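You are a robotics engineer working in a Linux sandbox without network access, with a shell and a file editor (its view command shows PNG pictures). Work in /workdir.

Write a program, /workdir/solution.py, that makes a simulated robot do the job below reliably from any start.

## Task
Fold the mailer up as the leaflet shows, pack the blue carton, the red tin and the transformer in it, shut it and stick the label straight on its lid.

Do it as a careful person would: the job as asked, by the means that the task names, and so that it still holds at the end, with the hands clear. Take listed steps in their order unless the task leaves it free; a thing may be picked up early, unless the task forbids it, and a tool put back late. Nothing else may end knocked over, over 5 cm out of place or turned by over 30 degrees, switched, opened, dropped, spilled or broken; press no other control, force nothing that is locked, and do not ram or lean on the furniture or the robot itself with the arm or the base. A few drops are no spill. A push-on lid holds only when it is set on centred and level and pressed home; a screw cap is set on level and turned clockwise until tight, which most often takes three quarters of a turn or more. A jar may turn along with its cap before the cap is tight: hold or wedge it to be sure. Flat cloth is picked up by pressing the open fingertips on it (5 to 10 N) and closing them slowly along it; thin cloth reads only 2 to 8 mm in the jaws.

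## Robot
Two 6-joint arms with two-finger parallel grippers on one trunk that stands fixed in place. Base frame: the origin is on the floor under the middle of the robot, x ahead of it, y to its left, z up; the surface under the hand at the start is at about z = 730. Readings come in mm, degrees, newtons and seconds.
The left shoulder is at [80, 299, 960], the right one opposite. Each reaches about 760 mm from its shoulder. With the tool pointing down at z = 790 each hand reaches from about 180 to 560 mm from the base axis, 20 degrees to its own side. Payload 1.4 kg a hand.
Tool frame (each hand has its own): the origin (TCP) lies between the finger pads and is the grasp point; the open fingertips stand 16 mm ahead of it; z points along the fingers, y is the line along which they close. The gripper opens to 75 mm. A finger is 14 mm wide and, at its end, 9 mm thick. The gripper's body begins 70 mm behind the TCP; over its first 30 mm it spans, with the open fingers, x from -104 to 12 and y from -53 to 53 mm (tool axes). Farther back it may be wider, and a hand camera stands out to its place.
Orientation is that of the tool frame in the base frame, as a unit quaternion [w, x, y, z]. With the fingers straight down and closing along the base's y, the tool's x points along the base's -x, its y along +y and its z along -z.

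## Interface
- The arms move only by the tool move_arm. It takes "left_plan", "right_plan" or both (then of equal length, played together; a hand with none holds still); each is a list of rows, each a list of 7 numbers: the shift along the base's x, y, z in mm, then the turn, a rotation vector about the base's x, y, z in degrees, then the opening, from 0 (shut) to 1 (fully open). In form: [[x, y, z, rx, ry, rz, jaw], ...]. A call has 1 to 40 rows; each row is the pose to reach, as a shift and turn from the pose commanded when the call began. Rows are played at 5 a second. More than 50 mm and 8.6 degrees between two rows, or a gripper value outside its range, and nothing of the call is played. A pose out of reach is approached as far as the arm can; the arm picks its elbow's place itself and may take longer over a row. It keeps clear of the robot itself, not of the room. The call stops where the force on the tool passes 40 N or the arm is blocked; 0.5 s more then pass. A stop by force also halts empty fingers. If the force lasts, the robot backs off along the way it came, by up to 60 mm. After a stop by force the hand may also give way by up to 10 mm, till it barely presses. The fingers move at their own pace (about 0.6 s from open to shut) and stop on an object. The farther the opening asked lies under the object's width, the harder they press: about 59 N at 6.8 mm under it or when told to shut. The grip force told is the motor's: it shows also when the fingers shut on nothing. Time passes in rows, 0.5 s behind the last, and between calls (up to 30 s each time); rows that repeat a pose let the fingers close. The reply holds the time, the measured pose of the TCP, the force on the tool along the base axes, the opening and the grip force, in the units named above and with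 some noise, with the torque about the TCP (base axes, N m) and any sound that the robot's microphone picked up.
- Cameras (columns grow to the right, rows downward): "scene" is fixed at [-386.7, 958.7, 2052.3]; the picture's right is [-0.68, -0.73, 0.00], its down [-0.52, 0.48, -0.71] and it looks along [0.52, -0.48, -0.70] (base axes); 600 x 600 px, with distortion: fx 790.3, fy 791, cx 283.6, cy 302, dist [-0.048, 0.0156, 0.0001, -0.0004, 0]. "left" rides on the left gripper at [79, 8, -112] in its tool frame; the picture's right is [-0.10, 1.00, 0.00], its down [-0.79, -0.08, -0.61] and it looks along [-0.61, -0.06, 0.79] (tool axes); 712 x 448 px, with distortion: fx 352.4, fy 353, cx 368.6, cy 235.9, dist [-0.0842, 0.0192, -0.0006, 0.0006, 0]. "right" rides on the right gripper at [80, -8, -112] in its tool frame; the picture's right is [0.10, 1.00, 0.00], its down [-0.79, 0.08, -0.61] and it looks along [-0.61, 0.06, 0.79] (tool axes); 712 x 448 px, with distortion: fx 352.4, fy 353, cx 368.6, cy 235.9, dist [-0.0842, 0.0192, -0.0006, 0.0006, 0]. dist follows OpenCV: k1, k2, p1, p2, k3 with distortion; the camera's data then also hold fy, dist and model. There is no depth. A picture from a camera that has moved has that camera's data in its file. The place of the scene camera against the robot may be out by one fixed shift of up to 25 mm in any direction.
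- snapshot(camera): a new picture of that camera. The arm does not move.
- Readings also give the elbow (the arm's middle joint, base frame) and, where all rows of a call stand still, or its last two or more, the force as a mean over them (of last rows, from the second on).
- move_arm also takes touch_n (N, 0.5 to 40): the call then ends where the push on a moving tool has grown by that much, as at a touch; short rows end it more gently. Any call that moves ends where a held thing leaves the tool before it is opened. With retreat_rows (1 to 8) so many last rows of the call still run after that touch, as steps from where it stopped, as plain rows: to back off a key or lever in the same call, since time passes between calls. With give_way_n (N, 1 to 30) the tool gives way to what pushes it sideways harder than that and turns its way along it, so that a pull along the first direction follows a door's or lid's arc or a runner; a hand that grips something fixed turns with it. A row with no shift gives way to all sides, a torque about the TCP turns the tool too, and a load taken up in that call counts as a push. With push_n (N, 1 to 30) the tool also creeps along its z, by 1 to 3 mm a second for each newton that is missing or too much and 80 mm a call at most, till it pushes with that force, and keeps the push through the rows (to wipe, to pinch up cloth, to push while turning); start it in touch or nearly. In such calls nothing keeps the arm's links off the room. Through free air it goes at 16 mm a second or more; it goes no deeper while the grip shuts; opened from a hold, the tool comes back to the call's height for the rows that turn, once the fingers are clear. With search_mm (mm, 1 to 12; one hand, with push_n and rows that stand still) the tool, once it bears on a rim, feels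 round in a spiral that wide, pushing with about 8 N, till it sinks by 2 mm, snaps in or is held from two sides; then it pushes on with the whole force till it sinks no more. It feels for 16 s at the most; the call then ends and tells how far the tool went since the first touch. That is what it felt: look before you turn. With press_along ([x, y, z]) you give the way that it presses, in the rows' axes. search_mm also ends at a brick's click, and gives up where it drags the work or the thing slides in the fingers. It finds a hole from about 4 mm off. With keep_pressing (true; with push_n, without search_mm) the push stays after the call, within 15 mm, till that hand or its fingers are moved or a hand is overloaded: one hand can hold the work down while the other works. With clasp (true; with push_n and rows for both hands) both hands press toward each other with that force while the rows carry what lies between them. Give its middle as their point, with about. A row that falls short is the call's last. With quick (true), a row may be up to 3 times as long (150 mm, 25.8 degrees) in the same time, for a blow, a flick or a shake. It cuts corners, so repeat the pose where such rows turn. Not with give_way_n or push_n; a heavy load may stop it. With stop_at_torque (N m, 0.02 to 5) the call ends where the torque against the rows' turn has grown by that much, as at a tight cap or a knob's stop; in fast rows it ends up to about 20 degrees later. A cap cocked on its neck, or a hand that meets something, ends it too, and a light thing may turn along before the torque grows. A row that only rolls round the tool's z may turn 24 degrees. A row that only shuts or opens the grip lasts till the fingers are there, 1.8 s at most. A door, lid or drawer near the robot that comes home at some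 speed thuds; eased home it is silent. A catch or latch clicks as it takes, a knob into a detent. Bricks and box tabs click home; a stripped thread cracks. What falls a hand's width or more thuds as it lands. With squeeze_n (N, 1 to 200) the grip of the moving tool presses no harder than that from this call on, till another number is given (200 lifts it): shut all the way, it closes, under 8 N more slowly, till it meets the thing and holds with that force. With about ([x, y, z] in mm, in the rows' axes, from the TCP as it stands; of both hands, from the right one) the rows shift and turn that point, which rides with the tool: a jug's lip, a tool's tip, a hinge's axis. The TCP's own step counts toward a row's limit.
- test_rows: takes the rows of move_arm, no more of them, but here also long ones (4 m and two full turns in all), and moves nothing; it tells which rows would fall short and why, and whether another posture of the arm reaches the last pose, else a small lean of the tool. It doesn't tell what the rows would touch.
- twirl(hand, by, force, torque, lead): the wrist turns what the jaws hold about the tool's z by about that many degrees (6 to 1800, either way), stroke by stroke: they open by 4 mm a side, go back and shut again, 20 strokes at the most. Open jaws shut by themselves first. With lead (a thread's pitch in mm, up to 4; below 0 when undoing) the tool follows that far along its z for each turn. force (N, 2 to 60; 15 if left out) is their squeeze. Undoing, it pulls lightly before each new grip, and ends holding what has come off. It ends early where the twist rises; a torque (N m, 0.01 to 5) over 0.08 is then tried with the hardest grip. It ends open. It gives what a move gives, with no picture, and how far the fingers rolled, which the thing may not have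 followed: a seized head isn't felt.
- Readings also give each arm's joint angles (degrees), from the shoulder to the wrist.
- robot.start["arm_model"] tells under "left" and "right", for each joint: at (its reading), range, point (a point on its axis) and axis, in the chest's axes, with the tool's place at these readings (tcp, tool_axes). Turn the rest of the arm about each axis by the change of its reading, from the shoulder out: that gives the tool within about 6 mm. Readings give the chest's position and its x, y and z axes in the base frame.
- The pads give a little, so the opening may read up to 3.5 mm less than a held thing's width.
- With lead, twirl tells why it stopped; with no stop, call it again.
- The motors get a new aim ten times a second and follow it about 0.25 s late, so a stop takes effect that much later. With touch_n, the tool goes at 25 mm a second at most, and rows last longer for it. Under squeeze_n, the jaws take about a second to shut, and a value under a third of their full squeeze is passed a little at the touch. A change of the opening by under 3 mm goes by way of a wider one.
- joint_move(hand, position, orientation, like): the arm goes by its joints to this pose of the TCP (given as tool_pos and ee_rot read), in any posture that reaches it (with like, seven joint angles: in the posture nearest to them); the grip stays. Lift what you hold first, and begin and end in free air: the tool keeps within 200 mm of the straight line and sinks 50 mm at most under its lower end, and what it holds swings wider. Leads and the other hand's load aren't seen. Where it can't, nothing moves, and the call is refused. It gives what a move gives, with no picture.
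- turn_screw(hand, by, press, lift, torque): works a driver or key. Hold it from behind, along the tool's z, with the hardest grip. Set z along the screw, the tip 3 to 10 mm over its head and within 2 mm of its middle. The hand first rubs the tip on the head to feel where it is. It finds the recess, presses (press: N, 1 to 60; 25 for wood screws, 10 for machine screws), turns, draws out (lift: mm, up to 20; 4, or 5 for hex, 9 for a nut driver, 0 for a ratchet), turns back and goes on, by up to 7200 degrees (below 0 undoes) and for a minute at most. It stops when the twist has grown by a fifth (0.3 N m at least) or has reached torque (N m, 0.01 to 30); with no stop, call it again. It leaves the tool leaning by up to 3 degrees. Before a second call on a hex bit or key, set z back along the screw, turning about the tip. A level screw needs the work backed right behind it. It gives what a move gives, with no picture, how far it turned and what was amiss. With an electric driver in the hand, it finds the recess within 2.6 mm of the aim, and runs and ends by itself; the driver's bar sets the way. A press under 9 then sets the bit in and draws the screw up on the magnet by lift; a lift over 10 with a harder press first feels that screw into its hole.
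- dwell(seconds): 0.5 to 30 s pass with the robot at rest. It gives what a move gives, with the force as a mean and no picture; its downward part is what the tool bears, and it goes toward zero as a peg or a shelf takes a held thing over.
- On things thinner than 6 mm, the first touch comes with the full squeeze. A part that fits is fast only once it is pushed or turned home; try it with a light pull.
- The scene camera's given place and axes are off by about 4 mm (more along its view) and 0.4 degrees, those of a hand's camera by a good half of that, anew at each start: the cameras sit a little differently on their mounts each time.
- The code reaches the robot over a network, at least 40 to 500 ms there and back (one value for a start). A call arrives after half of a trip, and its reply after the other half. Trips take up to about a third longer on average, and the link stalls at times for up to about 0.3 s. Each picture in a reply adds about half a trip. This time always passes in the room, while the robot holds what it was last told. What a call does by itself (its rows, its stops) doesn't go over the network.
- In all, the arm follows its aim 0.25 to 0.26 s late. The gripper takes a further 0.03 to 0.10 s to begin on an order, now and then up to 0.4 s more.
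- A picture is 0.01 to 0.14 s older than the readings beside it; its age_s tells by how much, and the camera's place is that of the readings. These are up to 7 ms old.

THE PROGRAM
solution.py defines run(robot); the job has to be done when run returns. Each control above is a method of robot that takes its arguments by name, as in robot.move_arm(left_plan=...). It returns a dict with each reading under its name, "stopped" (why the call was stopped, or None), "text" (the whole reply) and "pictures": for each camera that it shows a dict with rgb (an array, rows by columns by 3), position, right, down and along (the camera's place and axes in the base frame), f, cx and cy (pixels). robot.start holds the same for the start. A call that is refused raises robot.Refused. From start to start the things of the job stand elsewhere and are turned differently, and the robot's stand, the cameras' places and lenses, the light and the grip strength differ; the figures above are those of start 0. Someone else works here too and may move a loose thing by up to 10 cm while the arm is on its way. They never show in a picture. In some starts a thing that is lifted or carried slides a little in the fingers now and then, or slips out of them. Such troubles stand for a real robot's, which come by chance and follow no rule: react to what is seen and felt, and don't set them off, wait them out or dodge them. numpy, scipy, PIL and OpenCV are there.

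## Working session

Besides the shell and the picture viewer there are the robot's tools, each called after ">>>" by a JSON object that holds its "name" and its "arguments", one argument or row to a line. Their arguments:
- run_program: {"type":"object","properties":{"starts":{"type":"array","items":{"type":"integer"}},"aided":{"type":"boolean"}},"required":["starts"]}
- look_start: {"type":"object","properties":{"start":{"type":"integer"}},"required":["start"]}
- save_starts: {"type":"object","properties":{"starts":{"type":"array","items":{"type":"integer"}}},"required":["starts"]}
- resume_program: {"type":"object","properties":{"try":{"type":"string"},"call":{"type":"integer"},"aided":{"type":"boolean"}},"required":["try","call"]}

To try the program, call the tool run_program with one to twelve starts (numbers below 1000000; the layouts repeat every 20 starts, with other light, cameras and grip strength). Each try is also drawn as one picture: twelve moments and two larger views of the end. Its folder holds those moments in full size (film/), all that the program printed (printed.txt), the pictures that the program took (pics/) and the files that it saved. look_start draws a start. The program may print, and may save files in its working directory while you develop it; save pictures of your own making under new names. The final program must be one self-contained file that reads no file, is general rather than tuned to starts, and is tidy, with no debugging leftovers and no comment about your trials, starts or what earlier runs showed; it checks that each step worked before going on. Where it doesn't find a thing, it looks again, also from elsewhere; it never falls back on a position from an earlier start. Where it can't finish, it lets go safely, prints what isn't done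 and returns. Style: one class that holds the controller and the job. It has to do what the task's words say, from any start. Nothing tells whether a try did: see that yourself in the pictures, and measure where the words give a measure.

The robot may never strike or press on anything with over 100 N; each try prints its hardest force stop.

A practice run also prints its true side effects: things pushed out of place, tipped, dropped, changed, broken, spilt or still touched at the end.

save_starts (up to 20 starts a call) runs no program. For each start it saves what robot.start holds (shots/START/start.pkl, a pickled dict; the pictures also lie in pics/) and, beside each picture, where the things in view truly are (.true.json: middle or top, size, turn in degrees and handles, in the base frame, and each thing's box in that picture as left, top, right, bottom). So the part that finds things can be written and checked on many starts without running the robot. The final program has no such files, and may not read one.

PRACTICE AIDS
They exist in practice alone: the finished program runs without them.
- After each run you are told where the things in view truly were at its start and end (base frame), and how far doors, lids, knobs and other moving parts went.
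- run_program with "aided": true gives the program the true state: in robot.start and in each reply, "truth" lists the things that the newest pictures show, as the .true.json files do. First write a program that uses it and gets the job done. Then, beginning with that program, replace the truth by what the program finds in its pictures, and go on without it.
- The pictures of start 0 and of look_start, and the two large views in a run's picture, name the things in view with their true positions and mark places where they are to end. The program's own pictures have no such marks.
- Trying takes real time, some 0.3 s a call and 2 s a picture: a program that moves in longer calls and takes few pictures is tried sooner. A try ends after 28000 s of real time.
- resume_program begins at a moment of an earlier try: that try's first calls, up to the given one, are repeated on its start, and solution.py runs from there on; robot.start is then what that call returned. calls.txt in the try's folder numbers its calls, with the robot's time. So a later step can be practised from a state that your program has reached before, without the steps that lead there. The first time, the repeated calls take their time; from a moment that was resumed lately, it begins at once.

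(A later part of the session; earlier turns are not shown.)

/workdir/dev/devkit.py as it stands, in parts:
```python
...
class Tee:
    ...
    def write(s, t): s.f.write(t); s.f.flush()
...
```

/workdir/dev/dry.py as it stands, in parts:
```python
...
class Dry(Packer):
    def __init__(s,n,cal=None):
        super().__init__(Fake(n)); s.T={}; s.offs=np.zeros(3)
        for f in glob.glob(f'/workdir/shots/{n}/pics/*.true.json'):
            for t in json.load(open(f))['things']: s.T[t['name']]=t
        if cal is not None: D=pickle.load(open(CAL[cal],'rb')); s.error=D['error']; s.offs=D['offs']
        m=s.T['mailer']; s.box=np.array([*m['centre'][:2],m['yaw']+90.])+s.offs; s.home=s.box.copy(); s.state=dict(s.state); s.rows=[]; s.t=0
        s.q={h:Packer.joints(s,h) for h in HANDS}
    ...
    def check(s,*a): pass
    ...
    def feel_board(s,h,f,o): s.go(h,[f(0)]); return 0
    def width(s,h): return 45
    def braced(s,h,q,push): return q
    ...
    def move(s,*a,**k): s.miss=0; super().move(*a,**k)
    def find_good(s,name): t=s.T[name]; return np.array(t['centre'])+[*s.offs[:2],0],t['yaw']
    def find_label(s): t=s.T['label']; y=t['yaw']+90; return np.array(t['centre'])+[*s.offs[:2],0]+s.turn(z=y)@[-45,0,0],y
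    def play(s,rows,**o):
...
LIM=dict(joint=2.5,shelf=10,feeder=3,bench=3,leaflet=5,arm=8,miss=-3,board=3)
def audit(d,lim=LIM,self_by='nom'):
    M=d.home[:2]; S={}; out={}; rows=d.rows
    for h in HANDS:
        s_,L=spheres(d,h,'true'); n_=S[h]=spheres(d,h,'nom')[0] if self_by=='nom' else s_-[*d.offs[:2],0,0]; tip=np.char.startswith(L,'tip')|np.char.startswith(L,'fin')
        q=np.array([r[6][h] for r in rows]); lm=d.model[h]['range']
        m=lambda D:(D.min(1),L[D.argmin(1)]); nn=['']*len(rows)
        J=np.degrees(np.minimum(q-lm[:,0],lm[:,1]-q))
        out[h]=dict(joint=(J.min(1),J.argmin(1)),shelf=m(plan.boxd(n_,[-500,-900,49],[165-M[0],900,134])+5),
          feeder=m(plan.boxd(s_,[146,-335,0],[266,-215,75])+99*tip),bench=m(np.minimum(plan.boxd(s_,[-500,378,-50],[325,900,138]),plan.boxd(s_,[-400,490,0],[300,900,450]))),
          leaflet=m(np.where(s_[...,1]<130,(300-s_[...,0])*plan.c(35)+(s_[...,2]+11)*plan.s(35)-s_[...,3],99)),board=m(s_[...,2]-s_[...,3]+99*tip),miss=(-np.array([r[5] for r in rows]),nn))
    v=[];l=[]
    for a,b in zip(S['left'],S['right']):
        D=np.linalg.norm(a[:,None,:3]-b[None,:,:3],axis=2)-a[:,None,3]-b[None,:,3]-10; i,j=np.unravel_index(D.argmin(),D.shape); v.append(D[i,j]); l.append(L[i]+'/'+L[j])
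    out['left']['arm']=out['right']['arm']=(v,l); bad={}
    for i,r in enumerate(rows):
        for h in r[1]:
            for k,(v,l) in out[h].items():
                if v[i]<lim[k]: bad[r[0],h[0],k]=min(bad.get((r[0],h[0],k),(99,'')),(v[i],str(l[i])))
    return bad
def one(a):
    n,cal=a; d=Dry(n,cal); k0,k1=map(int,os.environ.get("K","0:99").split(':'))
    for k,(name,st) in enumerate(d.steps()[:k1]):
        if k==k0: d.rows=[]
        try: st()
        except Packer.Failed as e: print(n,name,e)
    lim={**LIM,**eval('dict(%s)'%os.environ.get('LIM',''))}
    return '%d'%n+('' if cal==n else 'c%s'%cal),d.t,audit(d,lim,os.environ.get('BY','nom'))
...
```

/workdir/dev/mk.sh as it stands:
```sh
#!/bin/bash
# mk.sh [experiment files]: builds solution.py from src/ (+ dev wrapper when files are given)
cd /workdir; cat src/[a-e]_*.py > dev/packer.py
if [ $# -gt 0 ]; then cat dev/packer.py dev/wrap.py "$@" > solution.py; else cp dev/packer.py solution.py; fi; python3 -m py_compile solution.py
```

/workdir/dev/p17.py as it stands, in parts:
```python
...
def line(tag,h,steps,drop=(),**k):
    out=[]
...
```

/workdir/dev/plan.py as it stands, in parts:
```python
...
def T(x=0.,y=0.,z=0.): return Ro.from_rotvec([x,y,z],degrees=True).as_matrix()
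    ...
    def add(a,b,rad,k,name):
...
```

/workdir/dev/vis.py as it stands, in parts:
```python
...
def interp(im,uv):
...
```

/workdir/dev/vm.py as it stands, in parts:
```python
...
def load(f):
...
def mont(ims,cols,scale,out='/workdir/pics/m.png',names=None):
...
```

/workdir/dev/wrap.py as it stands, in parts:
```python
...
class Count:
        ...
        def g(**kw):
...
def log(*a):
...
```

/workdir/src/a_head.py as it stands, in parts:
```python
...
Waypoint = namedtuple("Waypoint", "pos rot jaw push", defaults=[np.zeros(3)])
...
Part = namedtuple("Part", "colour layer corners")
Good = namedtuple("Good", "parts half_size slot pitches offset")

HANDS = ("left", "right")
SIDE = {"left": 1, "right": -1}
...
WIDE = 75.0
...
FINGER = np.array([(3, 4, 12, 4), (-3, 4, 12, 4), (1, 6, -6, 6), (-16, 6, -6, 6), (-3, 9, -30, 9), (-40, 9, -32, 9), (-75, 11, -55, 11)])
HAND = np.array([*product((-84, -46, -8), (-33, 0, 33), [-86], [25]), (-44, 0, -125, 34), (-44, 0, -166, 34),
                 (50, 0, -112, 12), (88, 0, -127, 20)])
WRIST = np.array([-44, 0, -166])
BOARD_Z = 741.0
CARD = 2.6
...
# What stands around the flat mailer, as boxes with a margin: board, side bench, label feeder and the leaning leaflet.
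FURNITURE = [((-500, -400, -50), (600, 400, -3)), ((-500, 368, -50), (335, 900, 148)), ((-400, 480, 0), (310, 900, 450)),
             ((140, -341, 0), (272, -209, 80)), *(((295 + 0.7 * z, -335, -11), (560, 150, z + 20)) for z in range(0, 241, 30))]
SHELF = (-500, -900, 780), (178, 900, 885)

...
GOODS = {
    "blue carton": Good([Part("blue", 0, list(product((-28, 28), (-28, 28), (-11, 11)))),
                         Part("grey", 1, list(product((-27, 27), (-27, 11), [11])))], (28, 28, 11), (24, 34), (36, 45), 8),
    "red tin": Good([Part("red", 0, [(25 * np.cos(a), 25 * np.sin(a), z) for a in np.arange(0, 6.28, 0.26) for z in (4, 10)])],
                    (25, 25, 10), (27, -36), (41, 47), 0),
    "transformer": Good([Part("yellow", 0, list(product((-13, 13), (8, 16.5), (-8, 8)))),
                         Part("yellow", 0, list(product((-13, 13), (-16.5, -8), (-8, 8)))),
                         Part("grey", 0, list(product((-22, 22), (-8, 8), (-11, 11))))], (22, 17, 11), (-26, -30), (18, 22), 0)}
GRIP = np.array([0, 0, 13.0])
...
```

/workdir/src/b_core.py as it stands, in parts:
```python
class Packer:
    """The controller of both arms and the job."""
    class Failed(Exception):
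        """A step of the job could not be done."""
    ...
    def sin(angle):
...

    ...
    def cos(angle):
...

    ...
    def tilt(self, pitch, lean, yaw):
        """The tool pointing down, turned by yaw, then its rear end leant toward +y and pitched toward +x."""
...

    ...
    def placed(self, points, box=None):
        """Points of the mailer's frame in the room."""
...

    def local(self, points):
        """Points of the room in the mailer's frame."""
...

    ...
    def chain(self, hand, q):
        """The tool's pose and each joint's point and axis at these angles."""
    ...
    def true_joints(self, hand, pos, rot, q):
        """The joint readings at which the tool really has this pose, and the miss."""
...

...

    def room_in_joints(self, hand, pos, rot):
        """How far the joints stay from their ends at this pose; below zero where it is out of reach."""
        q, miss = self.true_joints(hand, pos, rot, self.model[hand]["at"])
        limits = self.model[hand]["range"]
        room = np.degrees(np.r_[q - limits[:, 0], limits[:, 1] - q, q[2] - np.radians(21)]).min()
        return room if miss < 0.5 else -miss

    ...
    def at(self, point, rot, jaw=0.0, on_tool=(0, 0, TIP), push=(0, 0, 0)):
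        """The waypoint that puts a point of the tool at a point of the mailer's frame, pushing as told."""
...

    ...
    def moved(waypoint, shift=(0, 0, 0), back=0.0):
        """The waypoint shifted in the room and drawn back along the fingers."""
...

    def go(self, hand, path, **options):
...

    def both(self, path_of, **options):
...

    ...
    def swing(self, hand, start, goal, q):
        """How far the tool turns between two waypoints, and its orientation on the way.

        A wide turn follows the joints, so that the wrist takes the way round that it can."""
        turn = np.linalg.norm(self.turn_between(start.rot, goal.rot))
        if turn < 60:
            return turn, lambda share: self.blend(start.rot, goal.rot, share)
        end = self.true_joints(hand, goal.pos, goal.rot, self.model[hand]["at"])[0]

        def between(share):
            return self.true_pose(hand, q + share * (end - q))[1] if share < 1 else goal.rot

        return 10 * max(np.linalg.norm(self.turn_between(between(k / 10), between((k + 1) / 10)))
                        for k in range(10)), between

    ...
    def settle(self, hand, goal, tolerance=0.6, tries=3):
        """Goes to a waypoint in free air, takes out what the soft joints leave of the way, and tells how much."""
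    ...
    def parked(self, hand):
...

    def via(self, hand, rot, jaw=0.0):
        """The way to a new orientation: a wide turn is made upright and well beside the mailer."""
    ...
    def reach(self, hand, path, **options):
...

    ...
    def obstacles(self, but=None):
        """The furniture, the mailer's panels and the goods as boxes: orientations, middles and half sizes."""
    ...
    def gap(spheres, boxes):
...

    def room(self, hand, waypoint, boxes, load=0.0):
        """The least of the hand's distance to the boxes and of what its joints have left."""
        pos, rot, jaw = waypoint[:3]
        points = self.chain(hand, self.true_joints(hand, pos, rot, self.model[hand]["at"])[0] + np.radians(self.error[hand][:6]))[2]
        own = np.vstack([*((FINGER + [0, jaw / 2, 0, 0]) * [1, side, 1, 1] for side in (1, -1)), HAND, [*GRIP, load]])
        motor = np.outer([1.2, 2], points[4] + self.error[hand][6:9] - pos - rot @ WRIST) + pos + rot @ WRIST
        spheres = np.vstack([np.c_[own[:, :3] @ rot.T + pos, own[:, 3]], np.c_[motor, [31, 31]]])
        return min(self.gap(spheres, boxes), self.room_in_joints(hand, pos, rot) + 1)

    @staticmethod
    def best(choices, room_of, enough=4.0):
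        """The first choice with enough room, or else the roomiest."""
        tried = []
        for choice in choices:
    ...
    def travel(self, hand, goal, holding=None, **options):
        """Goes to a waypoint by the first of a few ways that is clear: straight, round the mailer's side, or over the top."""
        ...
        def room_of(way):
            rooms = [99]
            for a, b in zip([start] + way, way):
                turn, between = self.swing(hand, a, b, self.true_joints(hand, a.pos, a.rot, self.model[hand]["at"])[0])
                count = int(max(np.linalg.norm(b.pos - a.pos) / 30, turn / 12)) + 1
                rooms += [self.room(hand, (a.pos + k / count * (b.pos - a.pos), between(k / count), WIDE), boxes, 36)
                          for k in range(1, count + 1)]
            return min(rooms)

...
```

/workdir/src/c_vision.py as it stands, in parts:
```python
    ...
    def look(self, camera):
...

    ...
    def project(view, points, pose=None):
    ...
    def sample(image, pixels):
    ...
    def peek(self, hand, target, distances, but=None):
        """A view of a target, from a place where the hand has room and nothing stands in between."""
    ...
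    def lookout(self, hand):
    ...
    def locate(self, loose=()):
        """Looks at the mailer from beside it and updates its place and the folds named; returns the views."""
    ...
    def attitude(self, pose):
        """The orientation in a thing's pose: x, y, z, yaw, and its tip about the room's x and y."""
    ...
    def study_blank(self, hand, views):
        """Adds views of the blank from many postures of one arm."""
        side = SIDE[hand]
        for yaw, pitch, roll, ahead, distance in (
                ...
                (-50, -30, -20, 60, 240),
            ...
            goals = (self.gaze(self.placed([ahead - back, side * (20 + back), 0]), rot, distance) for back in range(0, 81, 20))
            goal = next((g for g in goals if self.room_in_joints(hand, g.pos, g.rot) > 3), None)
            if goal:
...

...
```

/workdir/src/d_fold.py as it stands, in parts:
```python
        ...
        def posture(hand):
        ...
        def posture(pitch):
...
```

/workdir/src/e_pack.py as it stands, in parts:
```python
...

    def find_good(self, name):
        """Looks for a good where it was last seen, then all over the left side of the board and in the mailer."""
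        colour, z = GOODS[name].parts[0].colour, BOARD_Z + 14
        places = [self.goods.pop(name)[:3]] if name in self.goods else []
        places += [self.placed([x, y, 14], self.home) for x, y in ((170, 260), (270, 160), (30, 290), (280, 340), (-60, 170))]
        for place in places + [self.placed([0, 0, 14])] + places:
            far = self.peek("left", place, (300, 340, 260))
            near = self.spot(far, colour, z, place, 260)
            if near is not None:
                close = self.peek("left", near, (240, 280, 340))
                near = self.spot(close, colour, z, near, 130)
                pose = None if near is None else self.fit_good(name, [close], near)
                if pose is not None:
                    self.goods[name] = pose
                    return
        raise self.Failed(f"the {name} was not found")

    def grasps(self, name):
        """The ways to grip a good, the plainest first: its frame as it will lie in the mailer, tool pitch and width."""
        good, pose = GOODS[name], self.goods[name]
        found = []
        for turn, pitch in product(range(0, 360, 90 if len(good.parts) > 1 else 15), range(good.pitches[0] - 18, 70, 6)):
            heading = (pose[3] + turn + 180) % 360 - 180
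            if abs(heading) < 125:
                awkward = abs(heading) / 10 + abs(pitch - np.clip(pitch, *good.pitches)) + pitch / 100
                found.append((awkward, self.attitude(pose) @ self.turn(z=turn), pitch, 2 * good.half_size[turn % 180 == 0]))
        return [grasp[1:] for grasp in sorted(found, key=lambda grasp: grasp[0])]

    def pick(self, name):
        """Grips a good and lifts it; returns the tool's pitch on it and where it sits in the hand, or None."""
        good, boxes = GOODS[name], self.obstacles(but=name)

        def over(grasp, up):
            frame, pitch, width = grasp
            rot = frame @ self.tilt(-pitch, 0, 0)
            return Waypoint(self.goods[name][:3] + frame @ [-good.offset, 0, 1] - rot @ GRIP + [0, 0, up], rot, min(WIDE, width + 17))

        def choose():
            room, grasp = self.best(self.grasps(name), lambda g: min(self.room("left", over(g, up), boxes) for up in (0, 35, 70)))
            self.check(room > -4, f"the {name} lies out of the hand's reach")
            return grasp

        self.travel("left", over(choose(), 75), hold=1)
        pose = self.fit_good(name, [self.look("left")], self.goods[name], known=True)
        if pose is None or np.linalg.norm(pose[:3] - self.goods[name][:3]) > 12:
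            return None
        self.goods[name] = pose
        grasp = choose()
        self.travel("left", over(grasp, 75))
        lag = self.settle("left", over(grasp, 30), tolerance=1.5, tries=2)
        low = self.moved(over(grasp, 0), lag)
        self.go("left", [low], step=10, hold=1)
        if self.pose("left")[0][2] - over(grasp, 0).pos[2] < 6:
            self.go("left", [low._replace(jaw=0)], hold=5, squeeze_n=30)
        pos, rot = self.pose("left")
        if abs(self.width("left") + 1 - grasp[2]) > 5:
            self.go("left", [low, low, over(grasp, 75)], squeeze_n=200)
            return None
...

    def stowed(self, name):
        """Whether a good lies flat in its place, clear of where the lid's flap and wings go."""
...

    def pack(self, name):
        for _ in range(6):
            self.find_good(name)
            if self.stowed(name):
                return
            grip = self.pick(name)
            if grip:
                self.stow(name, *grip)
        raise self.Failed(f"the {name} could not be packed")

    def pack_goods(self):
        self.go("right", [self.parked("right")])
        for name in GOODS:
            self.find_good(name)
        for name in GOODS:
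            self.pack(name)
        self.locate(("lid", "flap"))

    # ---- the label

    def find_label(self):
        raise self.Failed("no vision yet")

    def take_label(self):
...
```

```bash
cd /workdir; python3 - <<'E'
p='src/e_pack.py'; s=open(p).read()
a=s.index('    def find_good'); b=s.index('    def grasps')
s=s[:a]+'''    def find_good(self, name):
        """Looks for a good where it was last seen, then all over the left side of the board and in the mailer."""
        colour, z = GOODS[name].parts[0].colour, BOARD_Z + 14
        places = [self.goods.pop(name)[:3]] if name in self.goods else []
        places += [self.placed([x, y, 14], self.home) for x, y in ((170, 260), (270, 160), (30, 290), (280, 340), (-60, 170))]
        for place in places + [self.placed([0, 0, 14])] + places:
            for _ in range(3):
                view = self.peek("left", place, (260, 300, 340))
                aimed, place = place, self.spot(view, colour, z, place, 260)
                if place is None or np.linalg.norm(place - aimed) < 35:
                    break
            pose = None if place is None else self.fit_good(name, [view], place)
            if pose is not None:
                self.goods[name] = pose
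                return
        raise self.Failed(f"the {name} was not found")

'''+s[b:]
a=s.index('    def pack(self'); b=s.index('    # ---- the label')
s=s[:a]+'''    def pack(self, name):
        for _ in range(6):
            if not self.stowed(name):
                grip = self.pick(name)
                if grip:
                    self.stow(name, *grip)
                self.find_good(name)
        self.check(self.stowed(name), f"the {name} could not be packed")

    def pack_goods(self):
        self.go("right", [self.parked("right")])
        middle = self.placed([170, 260, 14], self.home)
        view = self.peek("left", middle, (340,))
        spots = {name: self.spot(view, good.parts[0].colour, middle[2], middle, 260) for name, good in GOODS.items()}
        self.goods = {name: np.r_[spot, 0, 0, 0] for name, spot in spots.items() if spot is not None}
        for name in reversed(GOODS):
            self.find_good(name)
        for name in GOODS:
            self.pack(name)
        self.travel("left", self.lookout("left"))
        self.locate(("lid", "flap"))

'''+s[b:]
open(p,'w').write(s)
p='dev/dry.py'; s=open(p).read()
s=s.replace("    def find_good(s,name): t=s.T[name]; return np.array(t['centre'])+[*s.offs[:2],0],t['yaw']\n",
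'''    def tp(s,name):
        if name in s.packed: return np.r_[s.placed([*GOODS[name].slot,14]),0,0,0]
        t=s.T[name]; return np.r_[np.array(t['centre'])+[*s.offs[:2],0],t['yaw'],0,t['tilt']]
    def spot(s,v,c,z,near,reach): return np.r_[s.tp({'b':'blue carton','r':'red tin','y':'transformer','w':'label'}[c[0]])[:2],z]
    def fit_good(s,name,*a,**k): s.cur=name; return s.tp(name)
    def grasps(s,name): s.G=super().grasps(name); return s.G
    def best(s,ch,f,enough=4.):
        ch=list(ch); r,c=Packer.best(ch,f,enough); who=sys._getframe(1).f_code.co_name; i=[x is c for x in ch].index(True)
        if who=='choose': s.w=c[2]; s.note='h%d p%d r%.0f'%(np.degrees(np.arctan2(c[0][1,0],c[0][0,0])),c[1],r)
        elif r<enough or who=='travel' and i>4: s.notes.append('%s<%s#%d r%.0f'%(who,sys._getframe(2).f_code.co_name,i,r))
        return r,c
    def stow(s,name,*a): s.notes.append(name[:3]+' '+s.note); super().stow(name,*a); s.packed.add(name)
''').replace("def width(s,h): return 45","def width(s,h): return s.w").replace("s.rows=[]; s.t=0","s.rows=[]; s.t=0; s.w=45; s.packed=set(); s.notes=[]")
s=s.replace("    lim={**LIM","    if d.notes: print(n,'; '.join(d.notes))\n    lim={**LIM")
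open(p,'w').write(s)
E
dev/mk.sh; time K=6:7 LIM="shelf=8,arm=-20,board=3,joint=0" python3 dev/dry.py $(seq 0 19)
```

```text
sim time 445
pick:21 l bench fin+ 18:-19
pick:21 l board cam 18:-0
pick:23 l bench fin+ 18:-21
pick:23 l board cam 18:-30
pick:25 l bench body 18:-12
pick:25 l board cam 18:-30
pick:30 l bench body 18:-11
pick:30 l board cam 18:-20
pick:30 l miss  2:-26
stow:12 l shelf cam 12cNone:7
stow:15 l shelf cam 1cNone:-0 2:1 11:-1 12cNone:3 16cNone:-0
travel:23 l bench fin+ 18:-16
travel:23 l miss  10cNone:-23
travel:23 l shelf cam 1cNone:-0 2:-3 11:-1 12cNone:3 16cNone:-0
real	6m49.525s
user	12m57.444s
sys	0m0.647s
```

```bash
cd /workdir; cat > /tmp/t2.py <<'E'
import sys,glob; sys.path.insert(0,'/workdir/dev')
from dry import *
import vm,cv2
d=Dry(18); ims=[]
for f in sorted(glob.glob('/workdir/runs/088_start18/views/*left.pkl'))[:4]:
    v=vm.load(f); im=np.ascontiguousarray(v['rgb'].astype(np.uint8)); d.box=v['home']
    for z,c in((135,(255,0,0)),(98,(255,255,0)),(0,(0,255,255))):
        P=d.project(v,d.placed([[x,378,z] for x in np.linspace(100,325,30)]+[[325,y,z] for y in np.linspace(378,500,20)]))
        for p in P: cv2.circle(im,tuple(np.clip(p,-999,999).astype(int).tolist()),1,c,-1)
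    ims.append(im)
vm.mont(ims,2,1)
E
python3 /tmp/t2.py
```

```text
(no output)
```

View /workdir/pics/m.png

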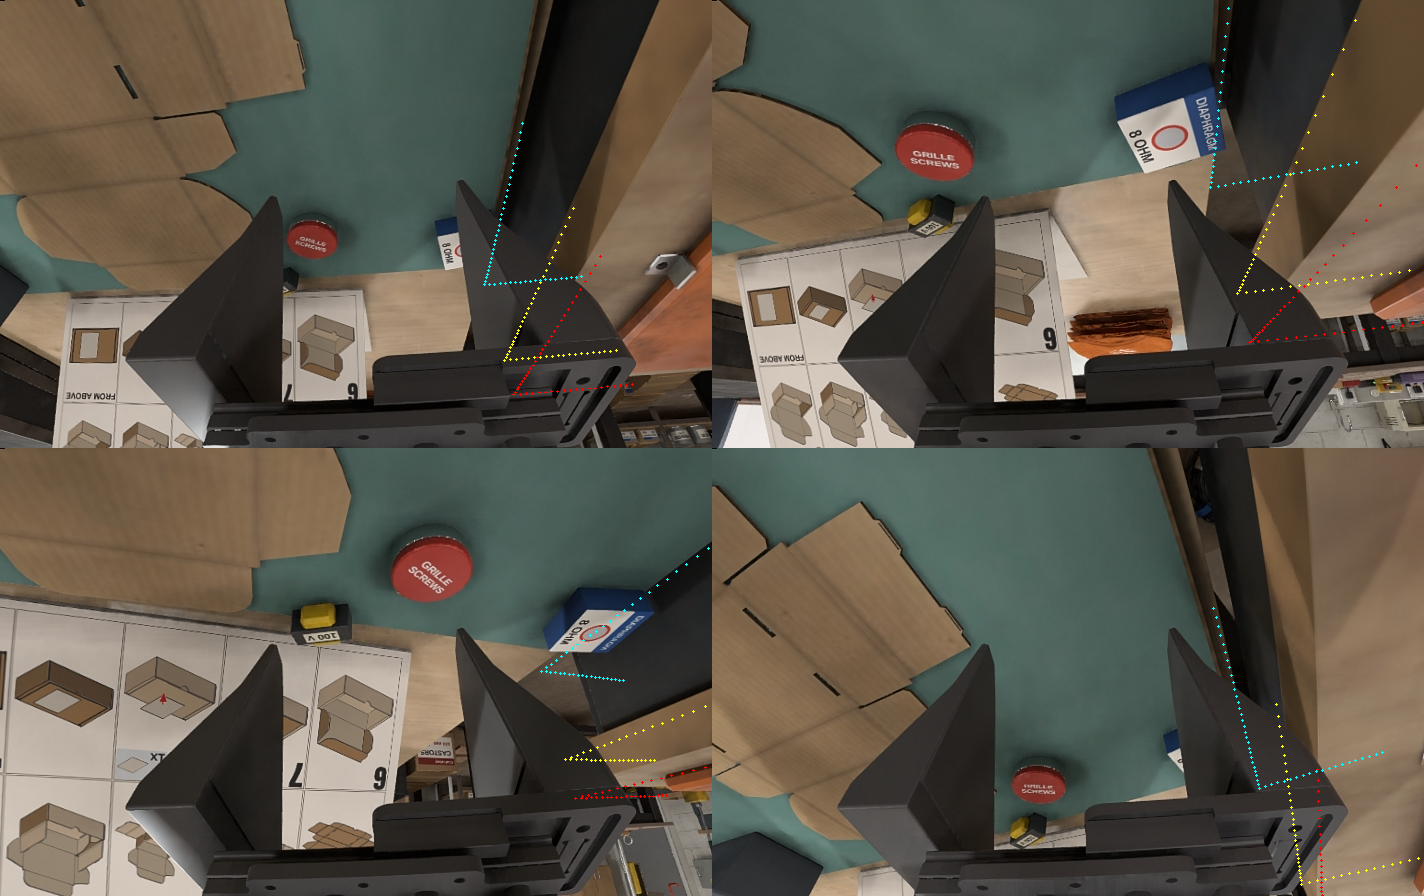

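```bash
cd /workdir; cat > /tmp/t3.py <<'E'
import sys,glob; sys.path.insert(0,'/workdir/dev')
from dry import *
import vm,cv2
d=Dry(18)
# plane sweep over (y,z) : draw rays of colour edges
img=np.zeros((500,500,3),np.float32); ys=np.linspace(340,465,500); zs=np.linspace(200,-50,500)
for n in (18,5,13):
  img[:]=0; k=0
  for f in sorted(glob.glob('/workdir/runs/088_start%d/views/*left.pkl'%n)):
    v=vm.load(f); d.box=v['home']; g=cv2.GaussianBlur(np.log(v['rgb']+10),(0,0),.8); G=np.sqrt((cv2.Sobel(g,-1,1,0)**2+cv2.Sobel(g,-1,0,1)**2).sum(2))
    Y,Z=np.meshgrid(ys,zs); acc=[]
    for x in range(60,300,20):
        p=d.project(v,d.placed(np.stack([np.full(Y.shape,x),Y,Z],-1))); ok=(p[...,0]>3)&(p[...,0]<708)&(p[...,1]>3)&(p[...,1]<230); acc.append(np.where(ok,d.sample(G,p),np.nan))
    a=np.nan_to_num(np.nanmedian(acc,0)); img+=np.clip(a*500,0,110)[...,None]*np.array([(1,0,0),(0,1,0),(0,0,1.5),(1,1,0),(0,1,1),(1,0,1)][k]); k+=1; print(n,d.local(v['pos']))
  im=np.clip(img,0,255).astype(np.uint8).copy()
  for y in range(340,465,20): cv2.putText(im,str(y),(int((y-340)*4),495),0,.35,(255,255,255)); cv2.line(im,(int((y-340)*4),480),(int((y-340)*4),499),(255,255,255))
  for z in range(-40,200,20): cv2.putText(im,str(z),(2,int((200-z)*2)),0,.35,(255,255,255))
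  globals().setdefault('ims',[]).append(im)
vm.mont(ims,3,1)
E
python3 /tmp/t3.py 2>/dev/null
```

```text
18 [-54.4 268.6 247.2]
18 [ 47.  324.3 175.1]
18 [ 52.5 106.8 175.1]
18 [-32.6 342.6 215.8]
18 [-11.3 353.2 258.1]
5 [-55.  269.8 248. ]
5 [ 44.4 324.9 176.4]
5 [ 50.  107.8 173.4]
5 [-34.2 343.4 219.1]
5 [-13.6 354.7 259.1]
13 [-55.2 266.3 246.8]
13 [ 43.9 322.6 173.1]
13 [ 52.2 105.1 173.6]
13 [-34.6 340.7 218.4]
13 [-14.9 354.  258.6]
```

View /workdir/pics/m.png

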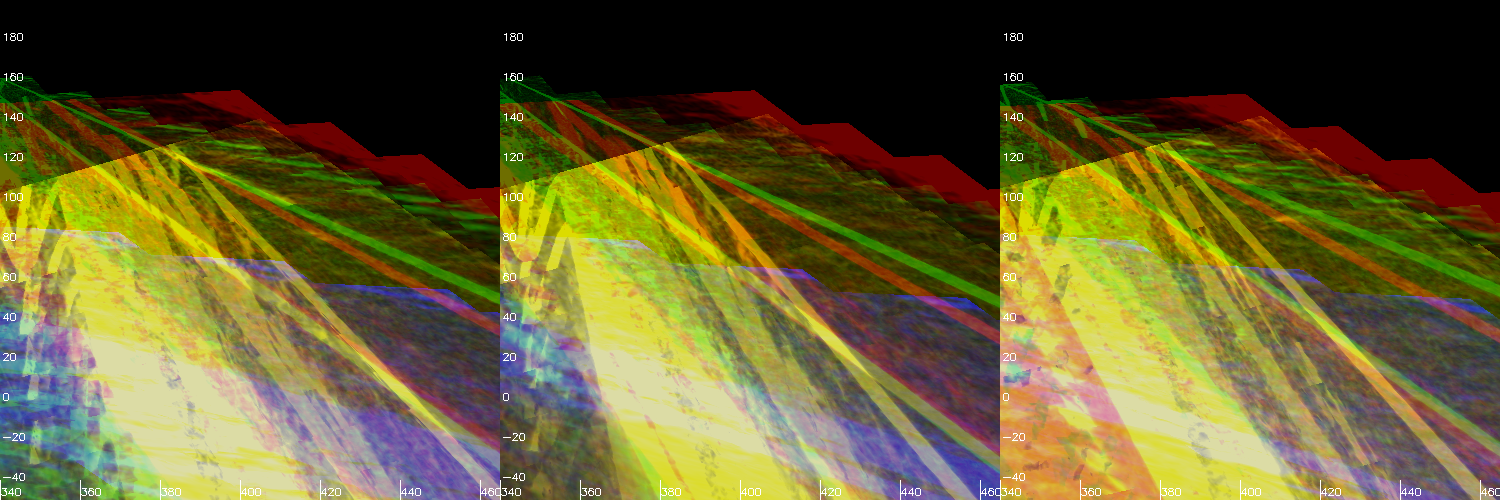

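```bash
cd /workdir; python3 - <<'E'
p='src/a_head.py'; s=open(p).read()
s=s.replace("((-500, 368, -50), (335, 900, 148)), ((-400, 480, 0), (310, 900, 450)),\n             ((140","((-500, 379, 83), (330, 900, 128)), ((-500, 402, -50), (330, 900, 90)),\n             ((-400, 435, 0), (310, 900, 150)), ((-400, 480, 0), (310, 900, 450)), ((140")
s=s.replace("(272, -209, 80)), *(((295","(272, -209, 80)),\n             *(((295")
s=s.replace("(-26, -30), (18, 22), 0)","(-26, -30), (14, 17), 0)")
open(p,'w').write(s)
p='src/b_core.py'; s=open(p).read()
a=s.index("    def room_in_joints"); b=s.index("    def width(")
s=s[:a]+'''    def posture(self, hand, pos, rot):
        """The joint readings for a pose and how far they stay from their ends; below zero where it is out of reach."""
        q, miss = self.true_joints(hand, pos, rot, self.model[hand]["at"])
        limits = self.model[hand]["range"]
        return q, np.degrees(np.r_[q - limits[:, 0], limits[:, 1] - q, q[2] - np.radians(21)]).min() if miss < 0.5 else -5 - miss

'''+s[b:]
s=s.replace('''        points = self.chain(hand, self.true_joints(hand, pos, rot, self.model[hand]["at"])[0] + np.radians(self.error[hand][:6]))[2]
        own = np.vstack([*((FINGER + [0, jaw / 2, 0, 0]) * [1, side, 1, 1] for side in (1, -1)), HAND, [*GRIP, load]])
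        motor = np.outer([1.2, 2], points[4] + self.error[hand][6:9] - pos - rot @ WRIST) + pos + rot @ WRIST
        spheres = np.vstack([np.c_[own[:, :3] @ rot.T + pos, own[:, 3]], np.c_[motor, [31, 31]]])
        return min(self.gap(spheres, boxes), self.room_in_joints(hand, pos, rot) + 1)
''','''        own = np.vstack([*((FINGER + [0, jaw / 2, 0, 0]) * [1, side, 1, 1] for side in (1, -1)), HAND, [*GRIP, load]])
        room = self.gap(np.c_[own[:, :3] @ rot.T + pos, own[:, 3]], boxes)
        if room < -8:
            return room - 50
        q, slack = self.posture(hand, pos, rot)
        tcp, axes, points, _ = self.chain(hand, q + np.radians(self.error[hand][:6]))
        motor = pos + rot @ WRIST + np.outer([1.2, 2], points[4] - tcp - axes @ WRIST)
        return min(room, self.gap(np.c_[motor, [36, 36]], boxes), slack + 1)
''')
s=s.replace('''self.swing(hand, a, b, self.true_joints(hand, a.pos, a.rot, self.model[hand]["at"])[0])''','''self.swing(hand, a, b, self.posture(hand, a.pos, a.rot)[0])''')
s=s.replace('''end = self.true_joints(hand, goal.pos, goal.rot, self.model[hand]["at"])[0]''','''end = self.posture(hand, goal.pos, goal.rot)[0]''')
s=s.replace('''                          for k in range(1, count + 1)]
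            return min(rooms)''','''                          for k in range(1, count + 1)]
            return min(rooms[:-1])''').replace("between(k / count), WIDE), boxes, 36)","between(k / count), goal.jaw), boxes, 34)")
open(p,'w').write(s)
p='src/c_vision.py'; s=open(p).read()
s=s.replace("self.room_in_joints(hand, g.pos, g.rot) > 3","self.posture(hand, g.pos, g.rot)[1] > 3")
open(p,'w').write(s)
p='src/e_pack.py'; s=open(p).read()
a=s.index('    def grasps'); b=s.index('    def stowed')
s=s[:a]+'''    def grasps(self, name):
        """The ways to grip a good, the plainest first. Skewed or rolled jaws straighten it as they close."""
        good, pose, found = GOODS[name], self.goods[name], []
        square = len(good.parts) > 1
        for turn, skew, roll, pitch in product(range(0, 360, 90 if square else 15), (0, 10, -10, 20, -20)[:5 if square else 1],
                                               (0, 9, -9), range(good.pitches[0] % 6 + 6, 76, 6)):
            heading, width = (pose[3] + turn + skew + 180) % 360 - 180, 2 * good.half_size[turn % 180 == 0]
            if abs(heading) < 125:
                awkward = abs(heading) / 10 + abs(pitch - np.clip(pitch, *good.pitches)) + 1.5 * abs(skew) + 3 * abs(roll)
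                frame = self.attitude(pose) @ self.turn(z=turn + skew) @ self.turn(x=roll)
                found.append((awkward, Grasp(frame, pitch, width, min(WIDE, width + 17 + abs(skew) / 2), 1 + abs(roll) / 4)))
        return [grasp for _, grasp in sorted(found, key=lambda pair: pair[0])]

    def pick(self, name):
        """Grips a good and lifts it; returns the tool's pitch on it and where it sits in the hand, or None."""
        good, boxes = GOODS[name], self.obstacles(but=name)

        def over(grasp, up):
            middle, rot = self.goods[name][:3], grasp.frame @ self.tilt(-grasp.pitch, 0, 0)
            away = np.interp(up, [20, 55], [0, 0.6]) * max(0, middle[1] - self.home[1] - 285)
            return Waypoint(middle + grasp.frame @ [-good.offset, 0, grasp.height] - rot @ GRIP + [0, -away, up], rot, grasp.jaw)

        def choose():
            room, grasp = self.best(self.grasps(name), lambda g: min(self.room("left", over(g, up), boxes) for up in (0, 20, 45, 80)))
            self.check(room > -6, f"the {name} lies out of the hand's reach")
            return grasp

        self.travel("left", over(choose(), 80), hold=1)
        pose = self.fit_good(name, [self.look("left")], self.goods[name], known=True)
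        if pose is None or np.linalg.norm(pose[:3] - self.goods[name][:3]) > 12:
            return None
        self.goods[name] = pose
        grasp = choose()
        self.travel("left", over(grasp, 80))
        lag = self.settle("left", over(grasp, 45), tolerance=1.5, tries=2)
        low = self.moved(over(grasp, 0), lag)
        self.go("left", [self.moved(over(grasp, 20), lag), low], step=10, hold=1)
        if self.pose("left")[0][2] - over(grasp, 0).pos[2] < 6:
            self.go("left", [low._replace(jaw=0)], hold=5, squeeze_n=30)
        pos, rot = self.pose("left")
        if abs(self.width("left") + 1 - grasp.width) > 5:
            self.go("left", [low, low] + [over(grasp, up) for up in (20, 45, 80)], squeeze_n=200)
            return None
        self.go("left", [over(grasp, up)._replace(jaw=0) for up in (20, 45, 80)], step=20)
        return grasp.pitch, (pose[:3] - pos) @ rot * [1, 0, 1]

    def stow(self, name, pitch, held):
        """Carries a good to its place in the mailer and sets it down there, unless it is lost on the way."""
        good, width = GOODS[name], self.width("left")
        (x, y), tool = good.slot, np.clip(pitch, *good.pitches)
        rest = CARD + good.half_size[2] + 0.5 + 0.6 * good.half_size[0] * abs(self.sin(pitch - tool))

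        def put(ahead, z, jaw=0.0):
            return self.at([x + ahead, y, z], self.tilt(-tool, 0, 0), jaw, held)

        self.travel("left", put(-4, 108), holding=name)
        if self.width("left") < width - 6 or width < 20:
            return
        lag = self.settle("left", put(-3, 80), tolerance=1.5, tries=2)
        self.go("left", [self.moved(put(*place), lag) for place in ((-3, 45), (-2, rest + 6))], step=15)
        self.go("left", [self.moved(put(0, rest), lag)], step=3, hold=1)
        self.go("left", [self.moved(put(*place, width + 7), lag) for place in ((0, rest), (0, rest), (0, rest), (-3, 35), (-4, 108))],
                squeeze_n=200)
        self.goods[name] = np.r_[self.placed([x, y, rest]), self.box[2], 0, 0]

'''+s[b:]
open(p,'w').write(s)
p='src/a_head.py'; s=open(p).read()
s=s.replace('pitches offset")\n','pitches offset")\nGrasp = namedtuple("Grasp", "frame pitch width jaw height")\n'); open(p,'w').write(s)
p='dev/dry.py'; s=open(p).read()
s=s.replace("print(n,'; '.join(d.notes))","print(n,'; '.join(d.notes),flush=True)").replace("print(n,name,e)","print(n,name,e,flush=True)")
s=s.replace("s.note='h%d p%d r%.0f'%(np.degrees(np.arctan2(c[0][1,0],c[0][0,0])),c[1],r)","s.note='h%d p%d%s r%.0f #%d'%(np.degrees(np.arctan2(c[0][1,0],c[0][0,0])),c[1],' roll'*(c[4]>1),r,i)")
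s=s.replace("        if k==k0: d.rows=[]\n","""        if k0>=6 and k<k0:
            if k==5:
                d.box=np.array([max(352,d.home[0]),d.home[1]-7,1.5]); d.folds.update(front=86,back=86,**{h+e:v for h in HANDS for e,v in((' front ear',90),(' back ear',90),(' outer',89.5),(' top',88),(' inner',92))})
                d.both(lambda h:d.via(h,d.lookout(h).rot)+[d.lookout(h)])
            if k==7: d.folds.update({h+' wing':88 for h in HANDS})
            if k==8: d.folds['flap']=68
            if k==9: d.folds.update(front=84.5, back=91.3, lid=90, flap=89)
            continue
        if k==k0: d.rows=[]; d.t=0
""").replace("[-500,378,-50],[325,900,138]","[-500,381,86],[325,900,123]")
open(p,'w').write(s)
E
dev/mk.sh; time K=6:7 LIM="shelf=8,arm=-20,board=3,joint=0" python3 dev/dry.py $(seq 0 19)
```

```text
3 blu h-22 p36 r10 #0; red h4 p41 r9 #0; tra h42 p26 r9 #6
0 blu h31 p36 r10 #0; red h0 p41 r9 #0; tra h-8 p26 r10 #5
1 blu h50 p36 r10 #2; red h52 p47 r6 #15; tra h-41 p14 r11 #0
4 blu h-19 p36 r10 #0; red h1 p59 r7 #53; tra h44 p44 r5 #31
2 blu h92 p36 r8 #34; red h26 p47 roll r4 #161; tra h-29 p20 r11 #1
6 blu h83 p36 r10 #4; red h0 p41 r5 #0; tra h31 p20 r10 #2
5 blu h59 p54 roll r9 #348; travel<stow#3 r-0; red h-2 p41 r9 #0; tra h-1 p20 r11 #1
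7 blu h47 p36 r10 #2; red h-2 p41 r9 #0; tra h10 p38 r5 #61
9 blu h90 p36 r5 #6; red h6 p41 r9 #0; tra h-3 p14 r11 #0
8 blu h0 p36 r10 #0; red h5 p41 r9 #0; tra h-12 p14 r11 #0
12 blu h44 p48 r4 #5; travel<stow#7 r18; red h14 p41 r8 #2; tra h7 p14 r11 #0
10 blu h90 p36 r10 #113; red h3 p41 r9 #0; tra h7 p20 r11 #1
13 blu h9 p48 r8 #2; red h0 p41 r9 #0; tra h81 p44 r7 #55
14 blu h20 p36 r7 #0; red h0 p41 r9 #0; tra h15 p14 r11 #0
11 blu h1 p24 r7 #11; red h15 p47 r5 #3; tra h25 p14 r11 #0
15 blu h39 p36 r10 #0; red h4 p41 r9 #0; tra h26 p14 r11 #0
16 blu h6 p36 r10 #0; red h52 p47 r4 #13; tra h-16 p14 r9 #10
17 blu h59 p36 r10 #3; red h-3 p41 r9 #0; tra h28 p14 r11 #0
18 blu h81 p42 roll r5 #350; red h1 p41 r9 #0; tra h23 p44 r4 #34
19 blu h42 p36 r10 #0; red h5 p41 r9 #0; tra h43 p14 r10 #0
sim time 91
real	2m45.006s
user	4m37.125s
sys	0m0.501s
```

```bash
cd /workdir; cat > /tmp/t4.py <<'E'
import sys,glob; sys.path.insert(0,'/workdir/dev')
from dry import *
import vm,cv2
d=Dry(18); ims=[]; names=[]
for run in sorted(glob.glob('/workdir/runs/088_start*')+glob.glob('/workdir/runs/092_start*')):
    best=None
    for f in sorted(glob.glob(run+'/views/*.pkl')):
        v=vm.load(f); d.box=v['home']
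        S,Y=np.meshgrid(np.arange(150,-10,-.7),np.arange(-100,-290,-.7),indexing='ij')
        P=d.placed(np.stack([317+S*d.sin(35),Y,-11+S*d.cos(35)],-1)); p=d.project(v,P); c=(P-v['pos'])@v['rot']
        ok=(p[...,0]>0)&(p[...,0]<712)&(p[...,1]>0)&(p[...,1]<448)&(c[...,2]>0)&(np.hypot(c[...,0],c[...,1])<1.4*c[...,2])
        im=d.sample(v['rgb'],p)*ok[...,None]; sc=(im.min(2)>110).mean()/np.linalg.norm(c.mean((0,1)))
        if best is None or sc>best[0]: best=(sc,im,f)
    ims.append(best[1]); names.append(run.split('/')[-1]+best[2][-14:-4])
vm.mont(ims,4,1.3,names=names)
E
python3 /tmp/t4.py; python3 - <<'E'
import json,glob
for n in (9,18,5):
    seen=set()
    for f in glob.glob(f'/workdir/shots/{n}/pics/*.true.json'):
        J=json.load(open(f))
        for t in J['things']:
            if t['name'] not in seen and not t['name'].startswith('mailer ') : seen.add(t['name']); print(n,{k:v for k,v in t.items() if k!='box'}) if n==9 or 'lab' in t['name'] else 0
        if n==9: print([k for k in J if k!='things'])
E
```

```text
9 {'name': 'mailer', 'centre': [324.0, 65.0, 742.0], 'size': [186.0, 118.0, 3.0], 'yaw': -90.0, 'tilt': 0, 'foot_top_z': [741.0, 744.0]}
9 {'name': 'blue carton', 'centre': [545.0, 303.0, 752.0], 'size': [56.0, 56.0, 22.0], 'yaw': 91.0, 'tilt': 0, 'foot_top_z': [741.0, 763.0]}
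9 {'name': 'red tin', 'centre': [370.0, 329.0, 751.0], 'size': [50.0, 50.0, 20.0], 'yaw': -144.0, 'tilt': 0, 'foot_top_z': [741.0, 761.0]}
9 {'name': 'transformer', 'centre': [545.0, 369.0, 752.0], 'size': [44.0, 34.0, 22.0], 'yaw': 177.0, 'tilt': 0, 'foot_top_z': [741.0, 763.0]}
9 {'name': 'label', 'centre': [492.0, -210.0, 816.0], 'size': [70.0, 90.0, 0.0], 'yaw': -90.0, 'tilt': 0, 'foot_top_z': [815.0, 817.0]}
9 {'name': 'packing board', 'centre': [394.0, 65.0, 735.0], 'size': [740.0, 430.0, 11.0], 'yaw': -90.0, 'tilt': 0, 'foot_top_z': [730.0, 741.0]}
['time_s']
['time_s']
['time_s']
18 {'name': 'label', 'centre': [600.0, -208.0, 816.0], 'size': [70.0, 90.0, 0.0], 'yaw': -89.0, 'tilt': 0, 'foot_top_z': [815.0, 817.0]}
5 {'name': 'label', 'centre': [492.0, -110.0, 816.0], 'size': [70.0, 90.0, 0.0], 'yaw': -90.0, 'tilt': 0, 'foot_top_z': [815.0, 817.0]}
```

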